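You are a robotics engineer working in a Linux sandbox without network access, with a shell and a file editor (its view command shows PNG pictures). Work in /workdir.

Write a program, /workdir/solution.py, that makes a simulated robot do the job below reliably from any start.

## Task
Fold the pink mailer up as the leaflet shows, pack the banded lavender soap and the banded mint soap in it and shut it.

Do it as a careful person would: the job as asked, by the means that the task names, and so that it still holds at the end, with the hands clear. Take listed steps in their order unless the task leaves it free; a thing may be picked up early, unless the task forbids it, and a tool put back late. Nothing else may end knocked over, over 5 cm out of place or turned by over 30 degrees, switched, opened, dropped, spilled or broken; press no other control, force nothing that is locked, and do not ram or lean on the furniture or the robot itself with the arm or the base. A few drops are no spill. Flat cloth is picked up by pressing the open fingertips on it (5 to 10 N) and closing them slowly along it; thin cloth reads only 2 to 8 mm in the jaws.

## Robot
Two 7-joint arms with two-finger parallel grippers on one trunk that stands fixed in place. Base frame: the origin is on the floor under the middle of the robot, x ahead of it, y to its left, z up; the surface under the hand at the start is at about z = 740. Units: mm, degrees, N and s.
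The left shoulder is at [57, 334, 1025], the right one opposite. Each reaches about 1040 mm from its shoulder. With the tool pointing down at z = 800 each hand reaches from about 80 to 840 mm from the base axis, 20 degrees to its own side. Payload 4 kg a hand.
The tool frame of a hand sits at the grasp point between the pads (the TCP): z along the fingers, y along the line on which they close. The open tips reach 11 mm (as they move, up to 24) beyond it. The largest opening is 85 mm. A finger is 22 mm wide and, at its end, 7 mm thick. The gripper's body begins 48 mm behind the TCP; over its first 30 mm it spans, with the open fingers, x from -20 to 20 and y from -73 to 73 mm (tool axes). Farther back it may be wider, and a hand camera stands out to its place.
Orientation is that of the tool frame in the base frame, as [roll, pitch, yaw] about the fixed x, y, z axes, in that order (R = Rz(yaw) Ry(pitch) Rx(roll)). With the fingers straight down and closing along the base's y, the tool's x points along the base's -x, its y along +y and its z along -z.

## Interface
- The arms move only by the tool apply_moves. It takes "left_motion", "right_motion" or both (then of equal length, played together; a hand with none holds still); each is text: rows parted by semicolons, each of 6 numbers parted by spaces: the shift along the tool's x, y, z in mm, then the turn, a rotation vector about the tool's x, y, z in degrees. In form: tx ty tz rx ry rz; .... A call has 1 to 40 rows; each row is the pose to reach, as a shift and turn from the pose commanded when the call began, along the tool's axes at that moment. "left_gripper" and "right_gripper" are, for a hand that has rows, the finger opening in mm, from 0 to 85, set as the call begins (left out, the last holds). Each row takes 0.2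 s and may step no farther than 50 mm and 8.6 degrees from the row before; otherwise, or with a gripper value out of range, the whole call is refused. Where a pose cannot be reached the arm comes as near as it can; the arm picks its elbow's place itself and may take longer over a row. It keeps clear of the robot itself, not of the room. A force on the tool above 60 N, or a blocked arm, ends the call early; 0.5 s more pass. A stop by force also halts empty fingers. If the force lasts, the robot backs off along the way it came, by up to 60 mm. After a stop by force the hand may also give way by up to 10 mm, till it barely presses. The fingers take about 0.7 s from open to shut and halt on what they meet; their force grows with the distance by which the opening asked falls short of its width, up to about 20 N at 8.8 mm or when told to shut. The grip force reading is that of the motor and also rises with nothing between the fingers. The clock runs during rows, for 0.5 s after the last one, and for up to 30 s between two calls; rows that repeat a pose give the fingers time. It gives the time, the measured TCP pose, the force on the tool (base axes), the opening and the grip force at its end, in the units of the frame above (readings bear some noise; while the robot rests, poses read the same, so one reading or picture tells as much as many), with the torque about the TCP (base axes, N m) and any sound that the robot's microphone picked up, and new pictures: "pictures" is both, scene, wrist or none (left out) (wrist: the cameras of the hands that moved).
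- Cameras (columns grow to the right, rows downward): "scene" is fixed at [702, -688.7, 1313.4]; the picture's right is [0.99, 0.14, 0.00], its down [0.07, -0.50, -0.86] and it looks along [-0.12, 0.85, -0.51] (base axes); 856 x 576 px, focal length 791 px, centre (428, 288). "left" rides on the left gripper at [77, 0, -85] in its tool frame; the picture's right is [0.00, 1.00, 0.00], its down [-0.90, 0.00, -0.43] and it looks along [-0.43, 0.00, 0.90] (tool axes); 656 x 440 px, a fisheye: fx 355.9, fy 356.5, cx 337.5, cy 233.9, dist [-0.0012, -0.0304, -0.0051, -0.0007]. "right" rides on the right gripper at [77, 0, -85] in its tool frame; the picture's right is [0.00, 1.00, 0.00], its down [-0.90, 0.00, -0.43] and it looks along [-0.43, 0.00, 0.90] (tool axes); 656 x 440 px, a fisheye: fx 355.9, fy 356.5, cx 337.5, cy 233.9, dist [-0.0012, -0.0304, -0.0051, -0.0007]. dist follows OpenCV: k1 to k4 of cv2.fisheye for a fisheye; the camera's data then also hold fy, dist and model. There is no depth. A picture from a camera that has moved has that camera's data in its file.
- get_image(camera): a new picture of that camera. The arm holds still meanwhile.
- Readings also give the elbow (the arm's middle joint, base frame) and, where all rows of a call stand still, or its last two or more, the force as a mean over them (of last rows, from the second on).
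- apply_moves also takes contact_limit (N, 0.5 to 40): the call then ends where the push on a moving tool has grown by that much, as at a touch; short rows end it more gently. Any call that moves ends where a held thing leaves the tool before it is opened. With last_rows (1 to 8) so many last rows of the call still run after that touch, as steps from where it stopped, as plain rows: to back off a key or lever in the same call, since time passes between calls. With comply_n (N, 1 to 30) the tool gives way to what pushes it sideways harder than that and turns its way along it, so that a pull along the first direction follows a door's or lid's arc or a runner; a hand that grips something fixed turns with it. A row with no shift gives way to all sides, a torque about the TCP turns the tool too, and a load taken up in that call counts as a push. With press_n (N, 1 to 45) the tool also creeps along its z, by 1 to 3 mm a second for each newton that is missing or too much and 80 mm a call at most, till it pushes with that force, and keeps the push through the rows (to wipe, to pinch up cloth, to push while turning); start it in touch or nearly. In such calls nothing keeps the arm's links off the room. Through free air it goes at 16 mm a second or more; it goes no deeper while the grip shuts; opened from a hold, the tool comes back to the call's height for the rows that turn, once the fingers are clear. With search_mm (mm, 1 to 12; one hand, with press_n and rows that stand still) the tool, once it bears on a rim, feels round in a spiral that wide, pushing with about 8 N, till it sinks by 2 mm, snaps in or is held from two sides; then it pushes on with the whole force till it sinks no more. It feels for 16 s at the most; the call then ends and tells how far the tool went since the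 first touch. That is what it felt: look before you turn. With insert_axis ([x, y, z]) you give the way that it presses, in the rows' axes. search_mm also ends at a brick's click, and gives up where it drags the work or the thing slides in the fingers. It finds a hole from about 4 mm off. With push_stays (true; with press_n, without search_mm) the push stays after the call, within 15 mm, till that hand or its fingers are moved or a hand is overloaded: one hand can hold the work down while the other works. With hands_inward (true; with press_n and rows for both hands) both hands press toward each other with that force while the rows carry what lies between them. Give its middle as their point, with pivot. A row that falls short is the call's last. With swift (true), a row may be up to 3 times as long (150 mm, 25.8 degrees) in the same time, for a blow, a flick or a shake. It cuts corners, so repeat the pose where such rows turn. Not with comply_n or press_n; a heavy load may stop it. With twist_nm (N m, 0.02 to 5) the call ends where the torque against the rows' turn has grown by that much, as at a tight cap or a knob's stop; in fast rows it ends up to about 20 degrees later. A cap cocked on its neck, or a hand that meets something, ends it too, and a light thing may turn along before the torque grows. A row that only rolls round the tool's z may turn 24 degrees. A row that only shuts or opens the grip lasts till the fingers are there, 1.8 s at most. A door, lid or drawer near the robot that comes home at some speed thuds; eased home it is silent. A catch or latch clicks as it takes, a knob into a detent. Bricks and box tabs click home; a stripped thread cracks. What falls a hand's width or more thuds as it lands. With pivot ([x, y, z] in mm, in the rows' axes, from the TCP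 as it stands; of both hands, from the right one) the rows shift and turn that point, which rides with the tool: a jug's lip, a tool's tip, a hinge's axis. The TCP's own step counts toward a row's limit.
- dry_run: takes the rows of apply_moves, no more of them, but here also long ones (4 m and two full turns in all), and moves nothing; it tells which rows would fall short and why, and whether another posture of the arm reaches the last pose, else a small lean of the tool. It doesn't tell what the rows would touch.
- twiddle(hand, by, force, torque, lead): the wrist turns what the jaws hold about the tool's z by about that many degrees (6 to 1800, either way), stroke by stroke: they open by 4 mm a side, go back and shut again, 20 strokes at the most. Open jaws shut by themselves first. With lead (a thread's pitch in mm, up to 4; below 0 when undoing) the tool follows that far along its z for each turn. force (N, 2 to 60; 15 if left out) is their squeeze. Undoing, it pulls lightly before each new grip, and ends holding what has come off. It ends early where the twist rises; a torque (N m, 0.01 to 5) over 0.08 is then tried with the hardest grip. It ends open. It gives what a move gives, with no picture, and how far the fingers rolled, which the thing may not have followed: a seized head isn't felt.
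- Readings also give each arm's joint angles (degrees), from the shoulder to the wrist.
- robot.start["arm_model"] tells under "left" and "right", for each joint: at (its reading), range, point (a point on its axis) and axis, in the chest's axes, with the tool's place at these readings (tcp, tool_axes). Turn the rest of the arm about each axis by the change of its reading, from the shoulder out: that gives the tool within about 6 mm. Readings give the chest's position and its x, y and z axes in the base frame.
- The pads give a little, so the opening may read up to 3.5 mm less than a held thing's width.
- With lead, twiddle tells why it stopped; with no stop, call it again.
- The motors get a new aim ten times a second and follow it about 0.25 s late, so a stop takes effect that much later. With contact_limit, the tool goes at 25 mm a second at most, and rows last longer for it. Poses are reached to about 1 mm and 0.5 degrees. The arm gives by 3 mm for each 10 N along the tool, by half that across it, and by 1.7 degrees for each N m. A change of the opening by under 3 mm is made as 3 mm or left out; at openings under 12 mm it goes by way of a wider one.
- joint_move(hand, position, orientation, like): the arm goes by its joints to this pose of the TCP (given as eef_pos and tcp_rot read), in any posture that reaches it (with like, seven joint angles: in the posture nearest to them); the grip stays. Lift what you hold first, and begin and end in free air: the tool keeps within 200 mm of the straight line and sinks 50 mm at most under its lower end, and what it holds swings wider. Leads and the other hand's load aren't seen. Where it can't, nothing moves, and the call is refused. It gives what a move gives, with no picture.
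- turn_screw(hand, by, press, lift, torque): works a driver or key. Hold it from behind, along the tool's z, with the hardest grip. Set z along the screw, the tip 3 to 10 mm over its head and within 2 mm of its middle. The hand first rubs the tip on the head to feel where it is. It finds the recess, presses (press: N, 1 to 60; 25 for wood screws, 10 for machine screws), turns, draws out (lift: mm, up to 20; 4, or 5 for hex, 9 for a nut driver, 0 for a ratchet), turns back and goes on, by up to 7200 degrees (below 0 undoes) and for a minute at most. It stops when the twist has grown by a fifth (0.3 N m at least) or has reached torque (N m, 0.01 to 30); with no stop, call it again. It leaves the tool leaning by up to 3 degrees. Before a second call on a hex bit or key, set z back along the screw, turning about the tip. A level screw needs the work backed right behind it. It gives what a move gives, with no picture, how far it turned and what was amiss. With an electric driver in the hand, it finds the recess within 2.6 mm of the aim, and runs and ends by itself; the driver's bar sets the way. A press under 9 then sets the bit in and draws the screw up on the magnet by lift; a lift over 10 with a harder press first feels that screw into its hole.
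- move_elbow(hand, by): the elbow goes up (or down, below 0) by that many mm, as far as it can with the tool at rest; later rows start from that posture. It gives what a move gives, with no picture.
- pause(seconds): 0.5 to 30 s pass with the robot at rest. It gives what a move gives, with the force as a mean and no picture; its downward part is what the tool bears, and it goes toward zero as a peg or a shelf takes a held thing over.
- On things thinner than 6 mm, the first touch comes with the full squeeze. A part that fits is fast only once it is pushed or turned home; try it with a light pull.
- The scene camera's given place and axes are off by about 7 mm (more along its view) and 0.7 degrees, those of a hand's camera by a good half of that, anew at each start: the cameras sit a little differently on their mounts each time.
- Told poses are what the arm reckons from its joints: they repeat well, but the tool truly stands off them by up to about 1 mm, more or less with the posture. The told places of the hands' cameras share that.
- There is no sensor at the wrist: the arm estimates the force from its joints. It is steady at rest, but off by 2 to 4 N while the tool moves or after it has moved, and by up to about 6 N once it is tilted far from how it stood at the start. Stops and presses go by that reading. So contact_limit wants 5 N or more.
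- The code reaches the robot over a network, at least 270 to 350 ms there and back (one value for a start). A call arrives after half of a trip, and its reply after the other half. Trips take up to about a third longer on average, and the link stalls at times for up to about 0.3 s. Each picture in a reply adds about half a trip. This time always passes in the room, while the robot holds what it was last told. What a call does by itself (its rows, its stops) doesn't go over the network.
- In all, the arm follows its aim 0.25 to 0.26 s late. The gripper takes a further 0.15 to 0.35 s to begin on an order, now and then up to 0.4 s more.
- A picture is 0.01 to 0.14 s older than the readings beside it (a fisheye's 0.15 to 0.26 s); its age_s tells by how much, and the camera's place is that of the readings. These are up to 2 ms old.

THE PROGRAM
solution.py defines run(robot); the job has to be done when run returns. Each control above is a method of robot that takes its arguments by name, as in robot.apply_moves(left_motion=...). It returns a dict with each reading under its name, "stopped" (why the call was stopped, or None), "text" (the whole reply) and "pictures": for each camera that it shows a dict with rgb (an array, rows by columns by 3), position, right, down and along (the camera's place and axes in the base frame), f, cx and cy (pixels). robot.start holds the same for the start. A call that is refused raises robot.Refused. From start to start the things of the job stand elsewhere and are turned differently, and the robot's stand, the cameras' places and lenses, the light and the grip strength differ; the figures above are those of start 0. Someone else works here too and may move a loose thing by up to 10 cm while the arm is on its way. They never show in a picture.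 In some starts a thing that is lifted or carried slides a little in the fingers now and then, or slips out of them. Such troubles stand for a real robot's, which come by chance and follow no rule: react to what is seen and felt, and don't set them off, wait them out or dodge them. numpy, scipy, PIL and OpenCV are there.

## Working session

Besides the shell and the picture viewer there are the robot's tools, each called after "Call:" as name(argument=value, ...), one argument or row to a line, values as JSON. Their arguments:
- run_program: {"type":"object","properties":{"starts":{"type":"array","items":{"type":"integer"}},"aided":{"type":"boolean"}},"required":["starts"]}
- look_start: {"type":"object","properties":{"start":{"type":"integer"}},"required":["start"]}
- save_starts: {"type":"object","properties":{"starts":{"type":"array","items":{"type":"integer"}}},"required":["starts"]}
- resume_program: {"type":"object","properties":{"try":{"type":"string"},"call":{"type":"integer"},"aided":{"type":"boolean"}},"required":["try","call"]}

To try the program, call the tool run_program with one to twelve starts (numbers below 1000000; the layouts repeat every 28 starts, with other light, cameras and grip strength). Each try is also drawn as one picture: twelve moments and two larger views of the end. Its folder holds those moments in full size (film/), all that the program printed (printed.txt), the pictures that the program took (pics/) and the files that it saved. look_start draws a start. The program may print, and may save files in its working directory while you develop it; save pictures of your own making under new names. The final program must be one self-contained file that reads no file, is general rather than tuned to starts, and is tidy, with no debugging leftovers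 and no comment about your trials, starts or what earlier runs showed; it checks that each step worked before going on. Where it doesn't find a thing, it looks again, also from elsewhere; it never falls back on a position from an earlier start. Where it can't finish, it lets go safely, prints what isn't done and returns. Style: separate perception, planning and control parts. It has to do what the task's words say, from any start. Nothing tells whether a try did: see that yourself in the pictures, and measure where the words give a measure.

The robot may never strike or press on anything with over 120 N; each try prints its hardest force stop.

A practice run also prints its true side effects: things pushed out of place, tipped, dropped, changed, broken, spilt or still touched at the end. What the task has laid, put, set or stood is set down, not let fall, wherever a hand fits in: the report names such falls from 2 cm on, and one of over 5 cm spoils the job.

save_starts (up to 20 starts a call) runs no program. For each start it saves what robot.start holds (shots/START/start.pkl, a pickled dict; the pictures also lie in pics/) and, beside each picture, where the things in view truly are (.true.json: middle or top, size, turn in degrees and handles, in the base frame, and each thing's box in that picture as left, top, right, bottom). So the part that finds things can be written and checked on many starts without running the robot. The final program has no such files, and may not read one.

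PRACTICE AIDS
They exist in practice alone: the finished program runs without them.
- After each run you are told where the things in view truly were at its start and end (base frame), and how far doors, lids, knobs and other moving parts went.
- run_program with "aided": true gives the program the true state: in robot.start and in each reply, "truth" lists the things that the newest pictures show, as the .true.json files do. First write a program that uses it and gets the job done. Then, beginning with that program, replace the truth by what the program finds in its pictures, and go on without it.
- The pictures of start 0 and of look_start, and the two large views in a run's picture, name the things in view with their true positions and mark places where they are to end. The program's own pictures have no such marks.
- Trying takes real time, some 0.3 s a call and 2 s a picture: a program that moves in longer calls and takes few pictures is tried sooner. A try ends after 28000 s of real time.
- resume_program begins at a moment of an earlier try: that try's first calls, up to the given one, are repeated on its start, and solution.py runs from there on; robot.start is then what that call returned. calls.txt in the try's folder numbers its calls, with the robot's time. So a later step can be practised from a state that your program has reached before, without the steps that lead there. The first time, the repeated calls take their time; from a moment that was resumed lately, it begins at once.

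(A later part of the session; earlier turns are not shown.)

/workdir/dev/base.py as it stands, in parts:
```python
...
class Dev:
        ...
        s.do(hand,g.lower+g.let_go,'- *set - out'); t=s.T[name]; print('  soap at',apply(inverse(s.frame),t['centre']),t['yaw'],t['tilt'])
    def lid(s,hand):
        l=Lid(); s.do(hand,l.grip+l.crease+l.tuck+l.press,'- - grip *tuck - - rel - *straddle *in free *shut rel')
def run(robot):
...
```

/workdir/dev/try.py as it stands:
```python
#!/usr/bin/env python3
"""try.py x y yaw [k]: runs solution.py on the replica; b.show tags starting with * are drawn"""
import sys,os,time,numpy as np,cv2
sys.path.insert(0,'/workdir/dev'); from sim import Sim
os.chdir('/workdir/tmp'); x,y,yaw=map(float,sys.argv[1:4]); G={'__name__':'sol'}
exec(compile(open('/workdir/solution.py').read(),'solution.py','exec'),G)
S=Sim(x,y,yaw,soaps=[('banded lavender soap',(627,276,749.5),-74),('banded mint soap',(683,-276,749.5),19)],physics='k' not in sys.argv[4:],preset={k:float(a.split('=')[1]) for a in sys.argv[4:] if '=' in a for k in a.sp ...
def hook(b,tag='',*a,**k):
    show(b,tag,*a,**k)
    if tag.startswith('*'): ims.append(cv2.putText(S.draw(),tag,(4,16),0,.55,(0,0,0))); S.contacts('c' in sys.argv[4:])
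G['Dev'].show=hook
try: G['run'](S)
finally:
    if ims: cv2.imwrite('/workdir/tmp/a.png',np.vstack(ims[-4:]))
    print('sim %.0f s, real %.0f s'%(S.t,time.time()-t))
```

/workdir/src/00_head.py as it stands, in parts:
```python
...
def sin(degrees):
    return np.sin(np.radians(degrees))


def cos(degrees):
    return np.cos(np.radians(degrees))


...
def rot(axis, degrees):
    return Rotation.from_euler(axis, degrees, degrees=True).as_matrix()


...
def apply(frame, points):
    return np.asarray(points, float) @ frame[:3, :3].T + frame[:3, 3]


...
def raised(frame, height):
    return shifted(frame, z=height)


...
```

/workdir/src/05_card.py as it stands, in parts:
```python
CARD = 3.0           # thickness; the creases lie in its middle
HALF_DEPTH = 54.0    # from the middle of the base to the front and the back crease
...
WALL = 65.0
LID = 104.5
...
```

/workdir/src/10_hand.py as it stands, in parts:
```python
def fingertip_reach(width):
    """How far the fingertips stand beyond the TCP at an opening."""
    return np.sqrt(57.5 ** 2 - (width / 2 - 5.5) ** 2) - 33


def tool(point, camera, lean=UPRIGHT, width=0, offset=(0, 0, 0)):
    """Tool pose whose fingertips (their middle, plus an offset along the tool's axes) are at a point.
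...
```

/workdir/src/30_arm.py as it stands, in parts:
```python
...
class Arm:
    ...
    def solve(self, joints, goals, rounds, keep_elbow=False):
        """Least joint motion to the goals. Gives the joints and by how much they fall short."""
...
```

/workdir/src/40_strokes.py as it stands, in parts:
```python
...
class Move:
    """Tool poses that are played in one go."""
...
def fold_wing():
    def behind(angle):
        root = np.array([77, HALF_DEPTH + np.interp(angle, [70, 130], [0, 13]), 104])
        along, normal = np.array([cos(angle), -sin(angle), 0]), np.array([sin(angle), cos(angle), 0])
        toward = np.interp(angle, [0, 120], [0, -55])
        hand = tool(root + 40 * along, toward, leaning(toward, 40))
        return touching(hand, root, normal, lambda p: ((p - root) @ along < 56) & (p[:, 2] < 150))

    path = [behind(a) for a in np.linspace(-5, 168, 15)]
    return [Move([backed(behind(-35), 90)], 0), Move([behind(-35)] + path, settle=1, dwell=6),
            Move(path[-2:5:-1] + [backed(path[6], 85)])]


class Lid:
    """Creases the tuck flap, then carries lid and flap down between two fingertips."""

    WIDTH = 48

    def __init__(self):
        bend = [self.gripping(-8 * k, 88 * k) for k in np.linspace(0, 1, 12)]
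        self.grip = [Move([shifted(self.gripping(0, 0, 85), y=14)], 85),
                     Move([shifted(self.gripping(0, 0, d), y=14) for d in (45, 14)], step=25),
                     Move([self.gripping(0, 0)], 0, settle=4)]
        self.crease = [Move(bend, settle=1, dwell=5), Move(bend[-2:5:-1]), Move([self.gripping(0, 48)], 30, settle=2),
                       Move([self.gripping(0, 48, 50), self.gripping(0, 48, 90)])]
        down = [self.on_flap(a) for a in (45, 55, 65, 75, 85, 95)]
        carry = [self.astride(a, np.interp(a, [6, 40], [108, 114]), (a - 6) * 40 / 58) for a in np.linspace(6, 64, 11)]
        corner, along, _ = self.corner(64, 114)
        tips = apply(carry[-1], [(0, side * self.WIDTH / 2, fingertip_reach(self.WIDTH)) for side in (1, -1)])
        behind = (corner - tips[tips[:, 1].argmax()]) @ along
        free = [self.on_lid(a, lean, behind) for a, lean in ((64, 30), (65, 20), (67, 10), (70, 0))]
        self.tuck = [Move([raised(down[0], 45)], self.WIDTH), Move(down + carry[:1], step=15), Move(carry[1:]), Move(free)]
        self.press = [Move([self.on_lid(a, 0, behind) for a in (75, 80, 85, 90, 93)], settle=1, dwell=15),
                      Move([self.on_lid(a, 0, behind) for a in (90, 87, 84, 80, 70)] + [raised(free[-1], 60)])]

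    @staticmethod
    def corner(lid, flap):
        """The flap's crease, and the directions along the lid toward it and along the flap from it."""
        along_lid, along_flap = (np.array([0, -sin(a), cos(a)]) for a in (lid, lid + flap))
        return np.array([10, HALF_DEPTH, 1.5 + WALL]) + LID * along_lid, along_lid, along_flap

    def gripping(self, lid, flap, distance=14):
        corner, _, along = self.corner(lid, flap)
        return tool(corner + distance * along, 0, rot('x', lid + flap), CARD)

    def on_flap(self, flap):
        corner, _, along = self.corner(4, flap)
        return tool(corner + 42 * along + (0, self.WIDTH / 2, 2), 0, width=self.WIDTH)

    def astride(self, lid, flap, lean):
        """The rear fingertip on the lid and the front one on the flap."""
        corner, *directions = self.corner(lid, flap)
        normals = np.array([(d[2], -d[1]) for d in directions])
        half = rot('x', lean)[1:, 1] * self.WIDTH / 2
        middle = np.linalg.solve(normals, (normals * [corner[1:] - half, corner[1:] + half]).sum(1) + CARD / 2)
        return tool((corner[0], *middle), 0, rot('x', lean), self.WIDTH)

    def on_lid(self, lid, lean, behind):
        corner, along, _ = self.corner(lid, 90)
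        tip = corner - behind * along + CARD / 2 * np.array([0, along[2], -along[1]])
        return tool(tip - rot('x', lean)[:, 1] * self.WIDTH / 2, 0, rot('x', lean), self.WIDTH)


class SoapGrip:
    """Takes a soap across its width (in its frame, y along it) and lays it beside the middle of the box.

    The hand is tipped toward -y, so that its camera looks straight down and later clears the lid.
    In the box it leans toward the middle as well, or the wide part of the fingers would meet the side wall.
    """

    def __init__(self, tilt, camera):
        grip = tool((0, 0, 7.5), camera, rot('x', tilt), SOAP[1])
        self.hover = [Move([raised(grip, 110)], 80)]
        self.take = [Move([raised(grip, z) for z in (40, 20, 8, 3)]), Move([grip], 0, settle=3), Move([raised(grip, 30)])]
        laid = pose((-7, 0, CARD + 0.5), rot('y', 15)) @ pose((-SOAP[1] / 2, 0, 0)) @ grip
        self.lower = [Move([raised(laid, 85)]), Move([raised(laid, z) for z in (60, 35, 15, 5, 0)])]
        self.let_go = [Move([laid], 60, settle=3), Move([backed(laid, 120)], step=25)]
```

```bash
cd /workdir; python3 - <<'E'
s=open('src/40_strokes.py').read()
a=s.index("class Lid:"); b=s.index("class SoapGrip")
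s=s[:a]+'''class Lid:
    """Creases the tuck flap, then carries lid and flap down between two fingertips.

    The lid's angle is counted from upright. The back wall has play, so the lid may lean back at first.
    """

    WIDTH = 48

    def __init__(self, camera):
        self.camera, self.x = camera, 45 if camera else 15
        bend = [self.gripping(-22 * k, 114 * k) for k in np.linspace(0, 1, 13)]
        self.grip = [Move([self.gripping(-7, 7, 85)], 85), Move([self.gripping(-7, 7, d) for d in (45, 14)], step=25),
                     Move([self.gripping(-4, 4)], 0, settle=4)]
        self.crease = [Move(bend[1:], settle=1, dwell=8), Move([self.gripping(-10, 88), self.gripping(3, 62)]),
                       Move([self.gripping(-2, 64)], 30, settle=2), Move([self.gripping(-2, 64, d) for d in (50, 90)])]
        down = [self.on_flap(lid, flap, d) for lid, flap, d in ((-4, 60, 38), (-2, 70, 39), (0, 80, 40), (3, 90, 42))]
        carry = [self.astride(a, np.interp(a, [6, 40], [108, 114]), (a - 6) * 40 / 58) for a in np.linspace(6, 64, 11)]
        corner, along, _ = self.corner(64, 114)
        tips = apply(carry[-1], [(0, side * self.WIDTH / 2, fingertip_reach(self.WIDTH)) for side in (1, -1)])
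        behind = (corner - tips[tips[:, 1].argmax()]) @ along
        free = [self.on_lid(a, lean, behind) for a, lean in ((64, 30), (65, 20), (67, 10), (70, 0))]
        self.tuck = [Move([raised(down[0], 40)], self.WIDTH), Move(down + carry[:1], step=15), Move(carry[1:6]), Move(carry[6:]), Move(free)]
        self.press = [Move([self.on_lid(a, 0, behind) for a in (75, 80, 85, 90, 93)], settle=1, dwell=15),
                      Move([self.on_lid(a, 0, behind) for a in (90, 87, 84, 80, 70)] + [raised(free[-1], 60)])]

    def corner(self, lid, flap):
        """The flap's crease, and the directions along the lid toward it and along the flap from it."""
        along_lid, along_flap = (np.array([0, -sin(a), cos(a)]) for a in (lid, lid + flap))
        return np.array([self.x, HALF_DEPTH, 1.5 + WALL]) + LID * along_lid, along_lid, along_flap

    def gripping(self, lid, flap, distance=14):
        corner, _, along = self.corner(lid, flap)
        return tool(corner + distance * along, self.camera, rot('x', lid + flap), CARD)

    def on_flap(self, lid, flap, distance):
        corner, _, along = self.corner(lid, flap)
        return tool(corner + distance * along + (0, self.WIDTH / 2, 2), self.camera, width=self.WIDTH)

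    def astride(self, lid, flap, lean):
        """The rear fingertip on the lid and the front one on the flap."""
        corner, *directions = self.corner(lid, flap)
        normals = np.array([(d[2], -d[1]) for d in directions])
        half = rot('x', lean)[1:, 1] * self.WIDTH / 2
        middle = np.linalg.solve(normals, (normals * [corner[1:] - half, corner[1:] + half]).sum(1) + CARD / 2)
        return tool((self.x, *middle), self.camera, rot('x', lean), self.WIDTH)

    def on_lid(self, lid, lean, behind):
        corner, along, _ = self.corner(lid, 90)
        tip = corner - behind * along + CARD / 2 * np.array([0, along[2], -along[1]])
        return tool(tip - rot('x', lean)[:, 1] * self.WIDTH / 2, self.camera, rot('x', lean), self.WIDTH)


'''+s[b:]
s=s.replace("np.interp(angle, [70, 130], [0, 13])","np.interp(angle, [70, 130], [0, 18])").replace("np.linspace(-5, 168, 15)","np.linspace(-5, 172, 15)")
open('src/40_strokes.py','w').write(s)
s=open('dev/base.py').read()
s=s.replace("def lid(s,hand):","def lid(s,hand,cam=180):").replace("l=Lid()","l=Lid(cam)").replace("'- - grip *tuck - - rel - *straddle *in free *shut rel'","'- - grip *tuck - - rel - *straddle half *in free *shut rel'")
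open('dev/base.py','w').write(s)
E
./m "d=Dev(robot,on_table(510,30,-90)); k=hold_on_rim(); d.hold('left',k); d.do('right',fold_wing(),'- *wing rel'); d.hold('right',k); d.free('left',k); d.do('left',fold_wing(),'- *wing rel'); d.lid('left'); d.free('right',k)"
python3 dev/try.py 510 30 -90 FW,BW=149 RFE,LFE,RBE,LBE=155 ROW,LOW,RWT,LWT,RIW,LIW=90
```

```text
  route left 17 1 [ 58.  25.  75.  87. -39.  91. -72.]
held [5] t=5 L e(0.1,-0.0,7.4) w24 | 509,29 y-89 t0 BW=85 FW=85 LBE=91 LFE=91 LIW=90 LOW=90 LWT=90 RBE=90 RFE=90 RIW=90 ROW=90 RWT=90
  route right 19 1 [ -20.   43.  -45.   61.  -10.   75. -102.]
    ! [9] c:right lid wing|right:link1 4.5N
*wing [11] t=19 R e(1.2,-1.0,-0.3) w-0 | 511,29 y-89 t0 BW=81 L=-7 RLW=158
rel [13] t=22 R e(0.0,0.0,-0.0) w-0 | 511,29 y-89 t0 L=-0 RLW=93
  route right 20 1 [ -14.   21.  -45.   82.    2.   75. -118.]
held [18] t=27 R e(-0.2,0.0,7.5) w24 | 511,29 y-89 t0 RFE=91
  route left 14 1 [  1.  37.  15.  62. -48.  92. -76.]
    ! [24] c:left lid wing|left:link-1 3.2N
*wing [26] t=43 L e(-0.8,-1.0,-0.1) w-0 | 513,29 y-90 t0 LBE=90 LFE=90 LLW=156 L=-7 RBE=91
rel [28] t=46 L e(-0.0,0.0,-0.0) w-0 | 513,29 y-90 t0 LLW=91 L=-0
  route left 7 1 [ 12.  44. -45.  40.  31. 103.  50.]
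grip [34] t=52 L e(-0.7,-0.0,-0.2) w-0 | 513,30 y-90 t0 BW=88 RFE=90 TF=1
    ! [35] c:tuck flap|left:pad-1 40.3N
*tuck [37] t=64 L e(-1.1,-0.2,5.0) w3 | 515,32 y-89 t0 BW=81 TF=102
    ! [38] gap left:camera|right:plug 0
rel [41] t=67 L e(0.0,-0.0,-0.0) w30 | 503,36 y-86 t0 BW=85 RBE=90 TF=54
*straddle [44] t=71 L e(1.4,-1.0,2.6) w48 | 503,36 y-86 t0 BW=90 L=16 TF=109
half [46] t=73 L e(0.4,-0.1,1.5) w49 | 503,36 y-86 t0 L=30 TF=120
*in [48] t=74 L e(0.7,-0.5,1.9) w50 | 503,36 y-86 t0 L=59 TF=122
free [50] t=77 L e(0.5,-0.2,2.2) w48 | 504,36 y-86 t0 FW=81 L=66 TF=95
    ! [51] gap left:camera|right:plug 0
*shut [53] t=93 L e(0.7,-0.8,1.5) w48 | 504,36 y-86 t0 L=93 TF=86
    ! [54] gap left:camera|right:plug 0
rel [55] t=95 L e(0.0,-0.0,-0.0) w48 | 504,36 y-86 t0 BW=87 FW=85 L=49 TF=67
sim 97 s, real 15 s
```

View /workdir/tmp/a.png

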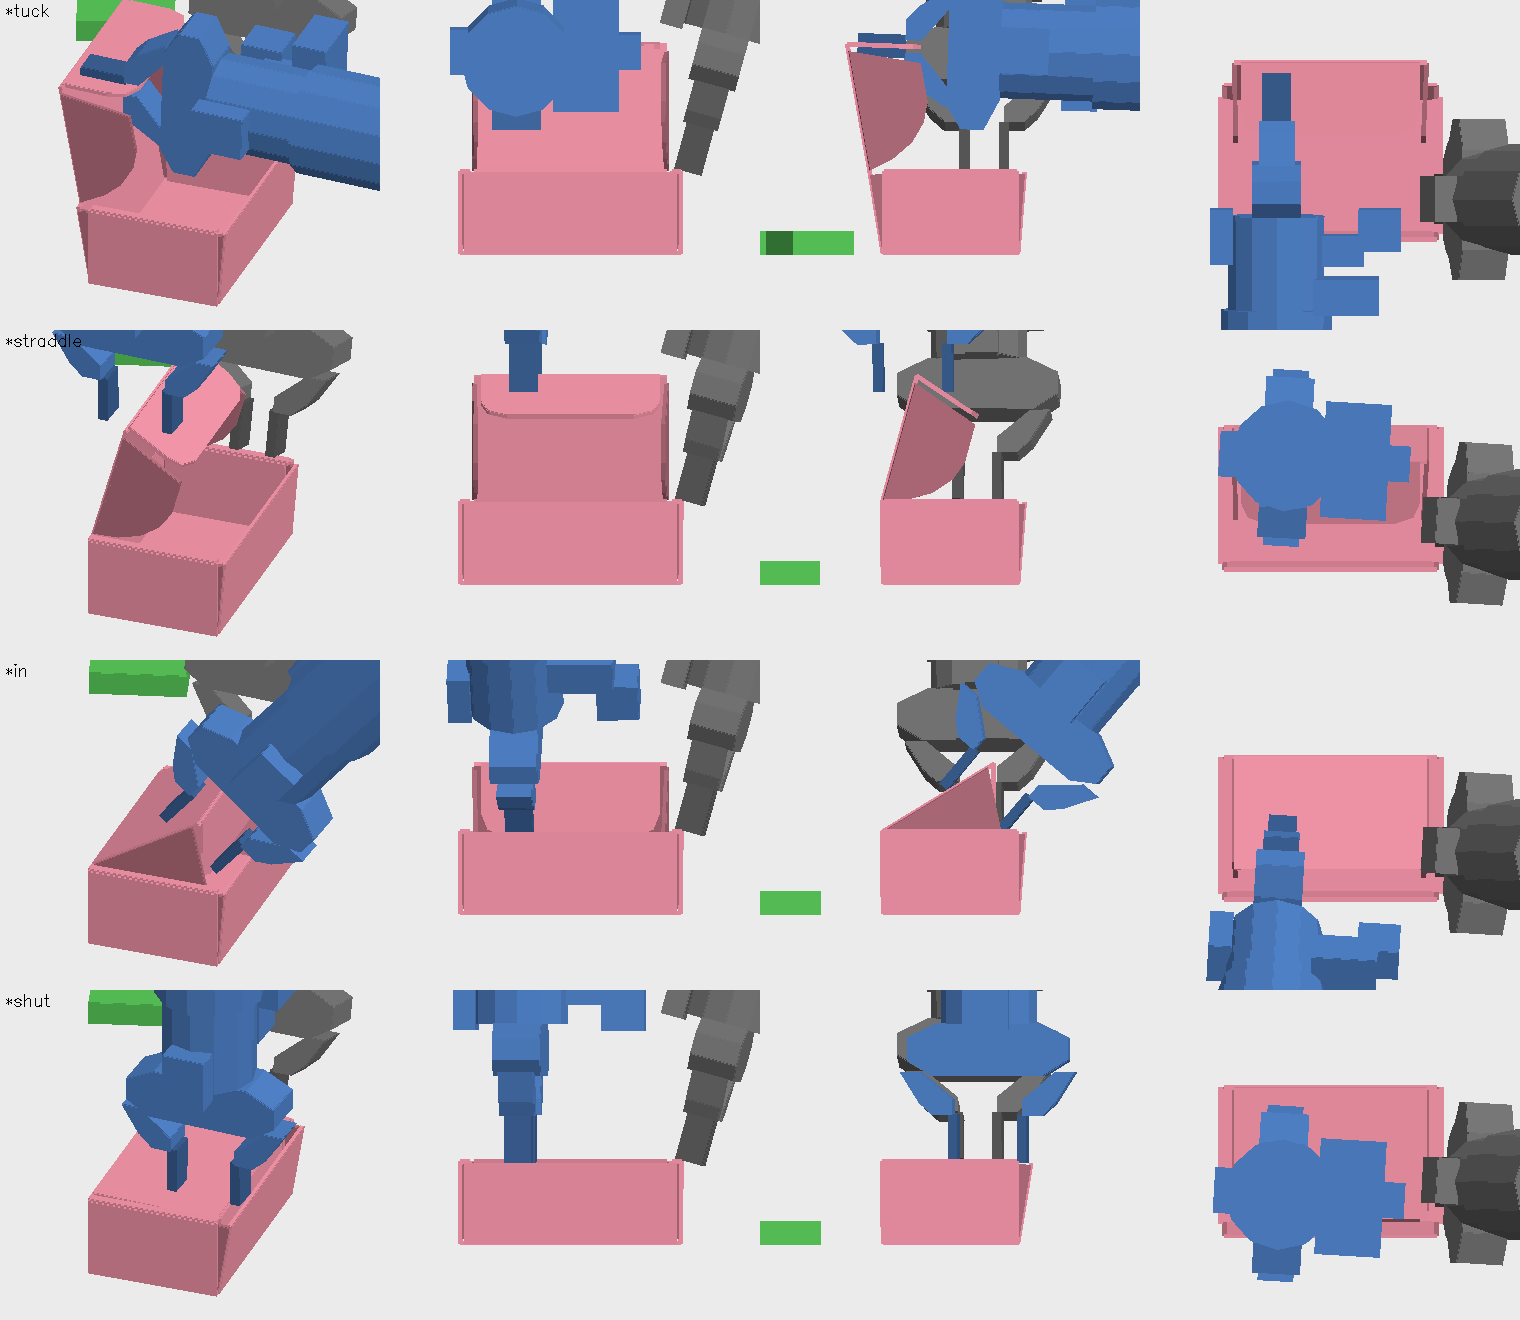

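```bash
cd /workdir && ls src dev && wc -l src/* dev/*.py && cat m && cat src/00_head.py src/05_card.py src/10_hand.py
```

```text
dev:
base.py
e1.py
e2.py
e3.py
e4.py
e5.py
e6.py
e6s.py
kin.py
klib.py
model.py
mont.py
p1.py
sim.py
steps.py
try.py
xlib.py
ylib.py

src:
00_head.py
05_card.py
10_hand.py
30_arm.py
40_strokes.py
50_route.py
60_control.py
  110 src/00_head.py
    9 src/05_card.py
   34 src/10_hand.py
  109 src/30_arm.py
  306 src/40_strokes.py
  117 src/50_route.py
   95 src/60_control.py
   56 dev/base.py
   18 dev/e1.py
   32 dev/e2.py
   42 dev/e3.py
   16 dev/e4.py
   29 dev/e5.py
    3 dev/e6.py
    3 dev/e6s.py
   19 dev/kin.py
   43 dev/klib.py
    1 dev/model.py
   18 dev/mont.py
   23 dev/p1.py
  186 dev/sim.py
  172 dev/steps.py
   15 dev/try.py
   98 dev/xlib.py
   72 dev/ylib.py
 1626 total
#!/bin/bash
# m 'stmt; stmt'  -> solution.py with that main
cd /workdir; printf 'def main(robot):\n    %s\n' "$1" > tmp/main.py; cat src/0*.py src/10*.py src/30*.py src/40*.py src/50*.py src/60*.py dev/model.py dev/base.py tmp/main.py > solution.py
"""Folds the pink mailer, packs the two banded soaps in it and shuts it.

Parts: geometry (frames, the card and the hand), perception (pictures to poses and angles),
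planning (hand paths, arm postures, the place to work at), control (calls to the robot), the job.
Units are mm, degrees, N and s. The mailer's frame lies on the table under the middle of its base,
with x to the right and y toward the lid.
"""
from dataclasses import dataclass

import cv2
import numpy as np
from scipy import ndimage
from scipy.optimize import least_squares
from scipy.spatial.transform import Rotation

# ======================================================================================== geometry

TABLE_Z = 740.0
HANDS = ('left', 'right')
SIDE = {'left': -1, 'right': 1}
OTHER = {'left': 'right', 'right': 'left'}
OUTWARD = {'left': 180, 'right': 0}
UPRIGHT = np.eye(3)


def sin(degrees):
    return np.sin(np.radians(degrees))


def cos(degrees):
    return np.cos(np.radians(degrees))


def wrap(degrees, period=360):
    return (degrees + period / 2) % period - period / 2


def bearing(vector):
    vector = np.asarray(vector)
    return np.degrees(np.arctan2(vector[..., 1], vector[..., 0]))


def rot(axis, degrees):
    return Rotation.from_euler(axis, degrees, degrees=True).as_matrix()


def from_rotvec(degrees):
    return Rotation.from_rotvec(degrees, degrees=True).as_matrix()


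def to_rotvec(matrix):
    return Rotation.from_matrix(matrix).as_rotvec(degrees=True)


def leaning(toward, degrees):
    """Rotation that tips the vertical toward a bearing."""
    return from_rotvec(np.array([-sin(toward), cos(toward), 0]) * degrees)


def pose(position=(0, 0, 0), rotation=UPRIGHT):
    result = np.eye(4)
    result[:3, :3], result[:3, 3] = rotation, position
    return result


def on_table(x, y, yaw):
    return pose((x, y, TABLE_Z), rot('z', yaw))


def place_of(frame):
    return np.array([frame[0, 3], frame[1, 3], bearing(frame[:, 0])])


def inverse(frame):
    return pose(-frame[:3, :3].T @ frame[:3, 3], frame[:3, :3].T)


def apply(frame, points):
    return np.asarray(points, float) @ frame[:3, :3].T + frame[:3, 3]


def shifted(frame, x=0.0, y=0.0, z=0.0):
    return pose((x, y, z)) @ frame


def raised(frame, height):
    return shifted(frame, z=height)


def backed(frame, distance):
    """The tool pose drawn back along its fingers."""
    return frame @ pose((0, 0, -distance))


def between(first, last, share):
    turn = to_rotvec(first[:3, :3].T @ last[:3, :3])
    return pose(first[:3, 3] * (1 - share) + last[:3, 3] * share, first[:3, :3] @ from_rotvec(turn * share))


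def subdivide(first, poses, step, turn):
    """The poses that follow the first one, with more put in so that no step is too long."""
    result = []
    for last in poses:
        change = inverse(first) @ last
        parts = max(1, np.linalg.norm(change[:3, 3]) / step, np.linalg.norm(to_rotvec(change[:3, :3])) / turn)
        parts = int(np.ceil(parts - 1e-6))
        result += [between(first, last, (i + 1) / parts) for i in range(parts)]
        first = last
    return result


CARD = 3.0           # thickness; the creases lie in its middle
HALF_DEPTH = 54.0    # from the middle of the base to the front and the back crease
HALF_WIDTH = 88.0    # and to the side creases
WALL = 65.0
LID = 104.5
RIM = 68.2           # top of a finished side wall
SOAP = (78.0, 50.0, 19.0)


def fingertip_reach(width):
    """How far the fingertips stand beyond the TCP at an opening."""
    return np.sqrt(57.5 ** 2 - (width / 2 - 5.5) ** 2) - 33


def tool(point, camera, lean=UPRIGHT, width=0, offset=(0, 0, 0)):
    """Tool pose whose fingertips (their middle, plus an offset along the tool's axes) are at a point.

    The hand points down with its camera toward a bearing, and is then tipped by the lean.
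    """
    tip = np.array(offset, float) + (0, 0, fingertip_reach(width))
    return pose(point, lean @ rot('z', camera) @ np.diag([1.0, -1, -1])) @ pose(-tip)


def finger_outline(width):
    """Points along the outer edges of both fingers, in the tool's frame."""
    back = np.arange(100.0)
    y = width / 2 + np.interp(back, [0, 37, 38, 48, 75, 88], [7.5, 7.5, 20, 31, 55 - width / 4, 64 - width / 2])
    x = np.interp(back, [37, 38, 70, 72], [11, 14, 14, 19])
    return np.vstack([np.c_[i * x, j * y, fingertip_reach(width) - back] for i in (1, -1) for j in (1, -1)])


def touching(hand_pose, point, normal, counts=None, width=0, outline=None):
    """The pose shifted along a panel's normal till the fingers just touch it; counts picks the points that can."""
    points = apply(hand_pose, finger_outline(width) if outline is None else outline)
    if counts:
        points = points[counts(points)]
    return pose(normal * (CARD / 2 - ((points - point) @ normal).min())) @ hand_pose


def mirrored(hand_pose):
    return np.diag([-1, 1, 1, 1]) @ hand_pose @ np.diag([1, -1, 1, 1])
```

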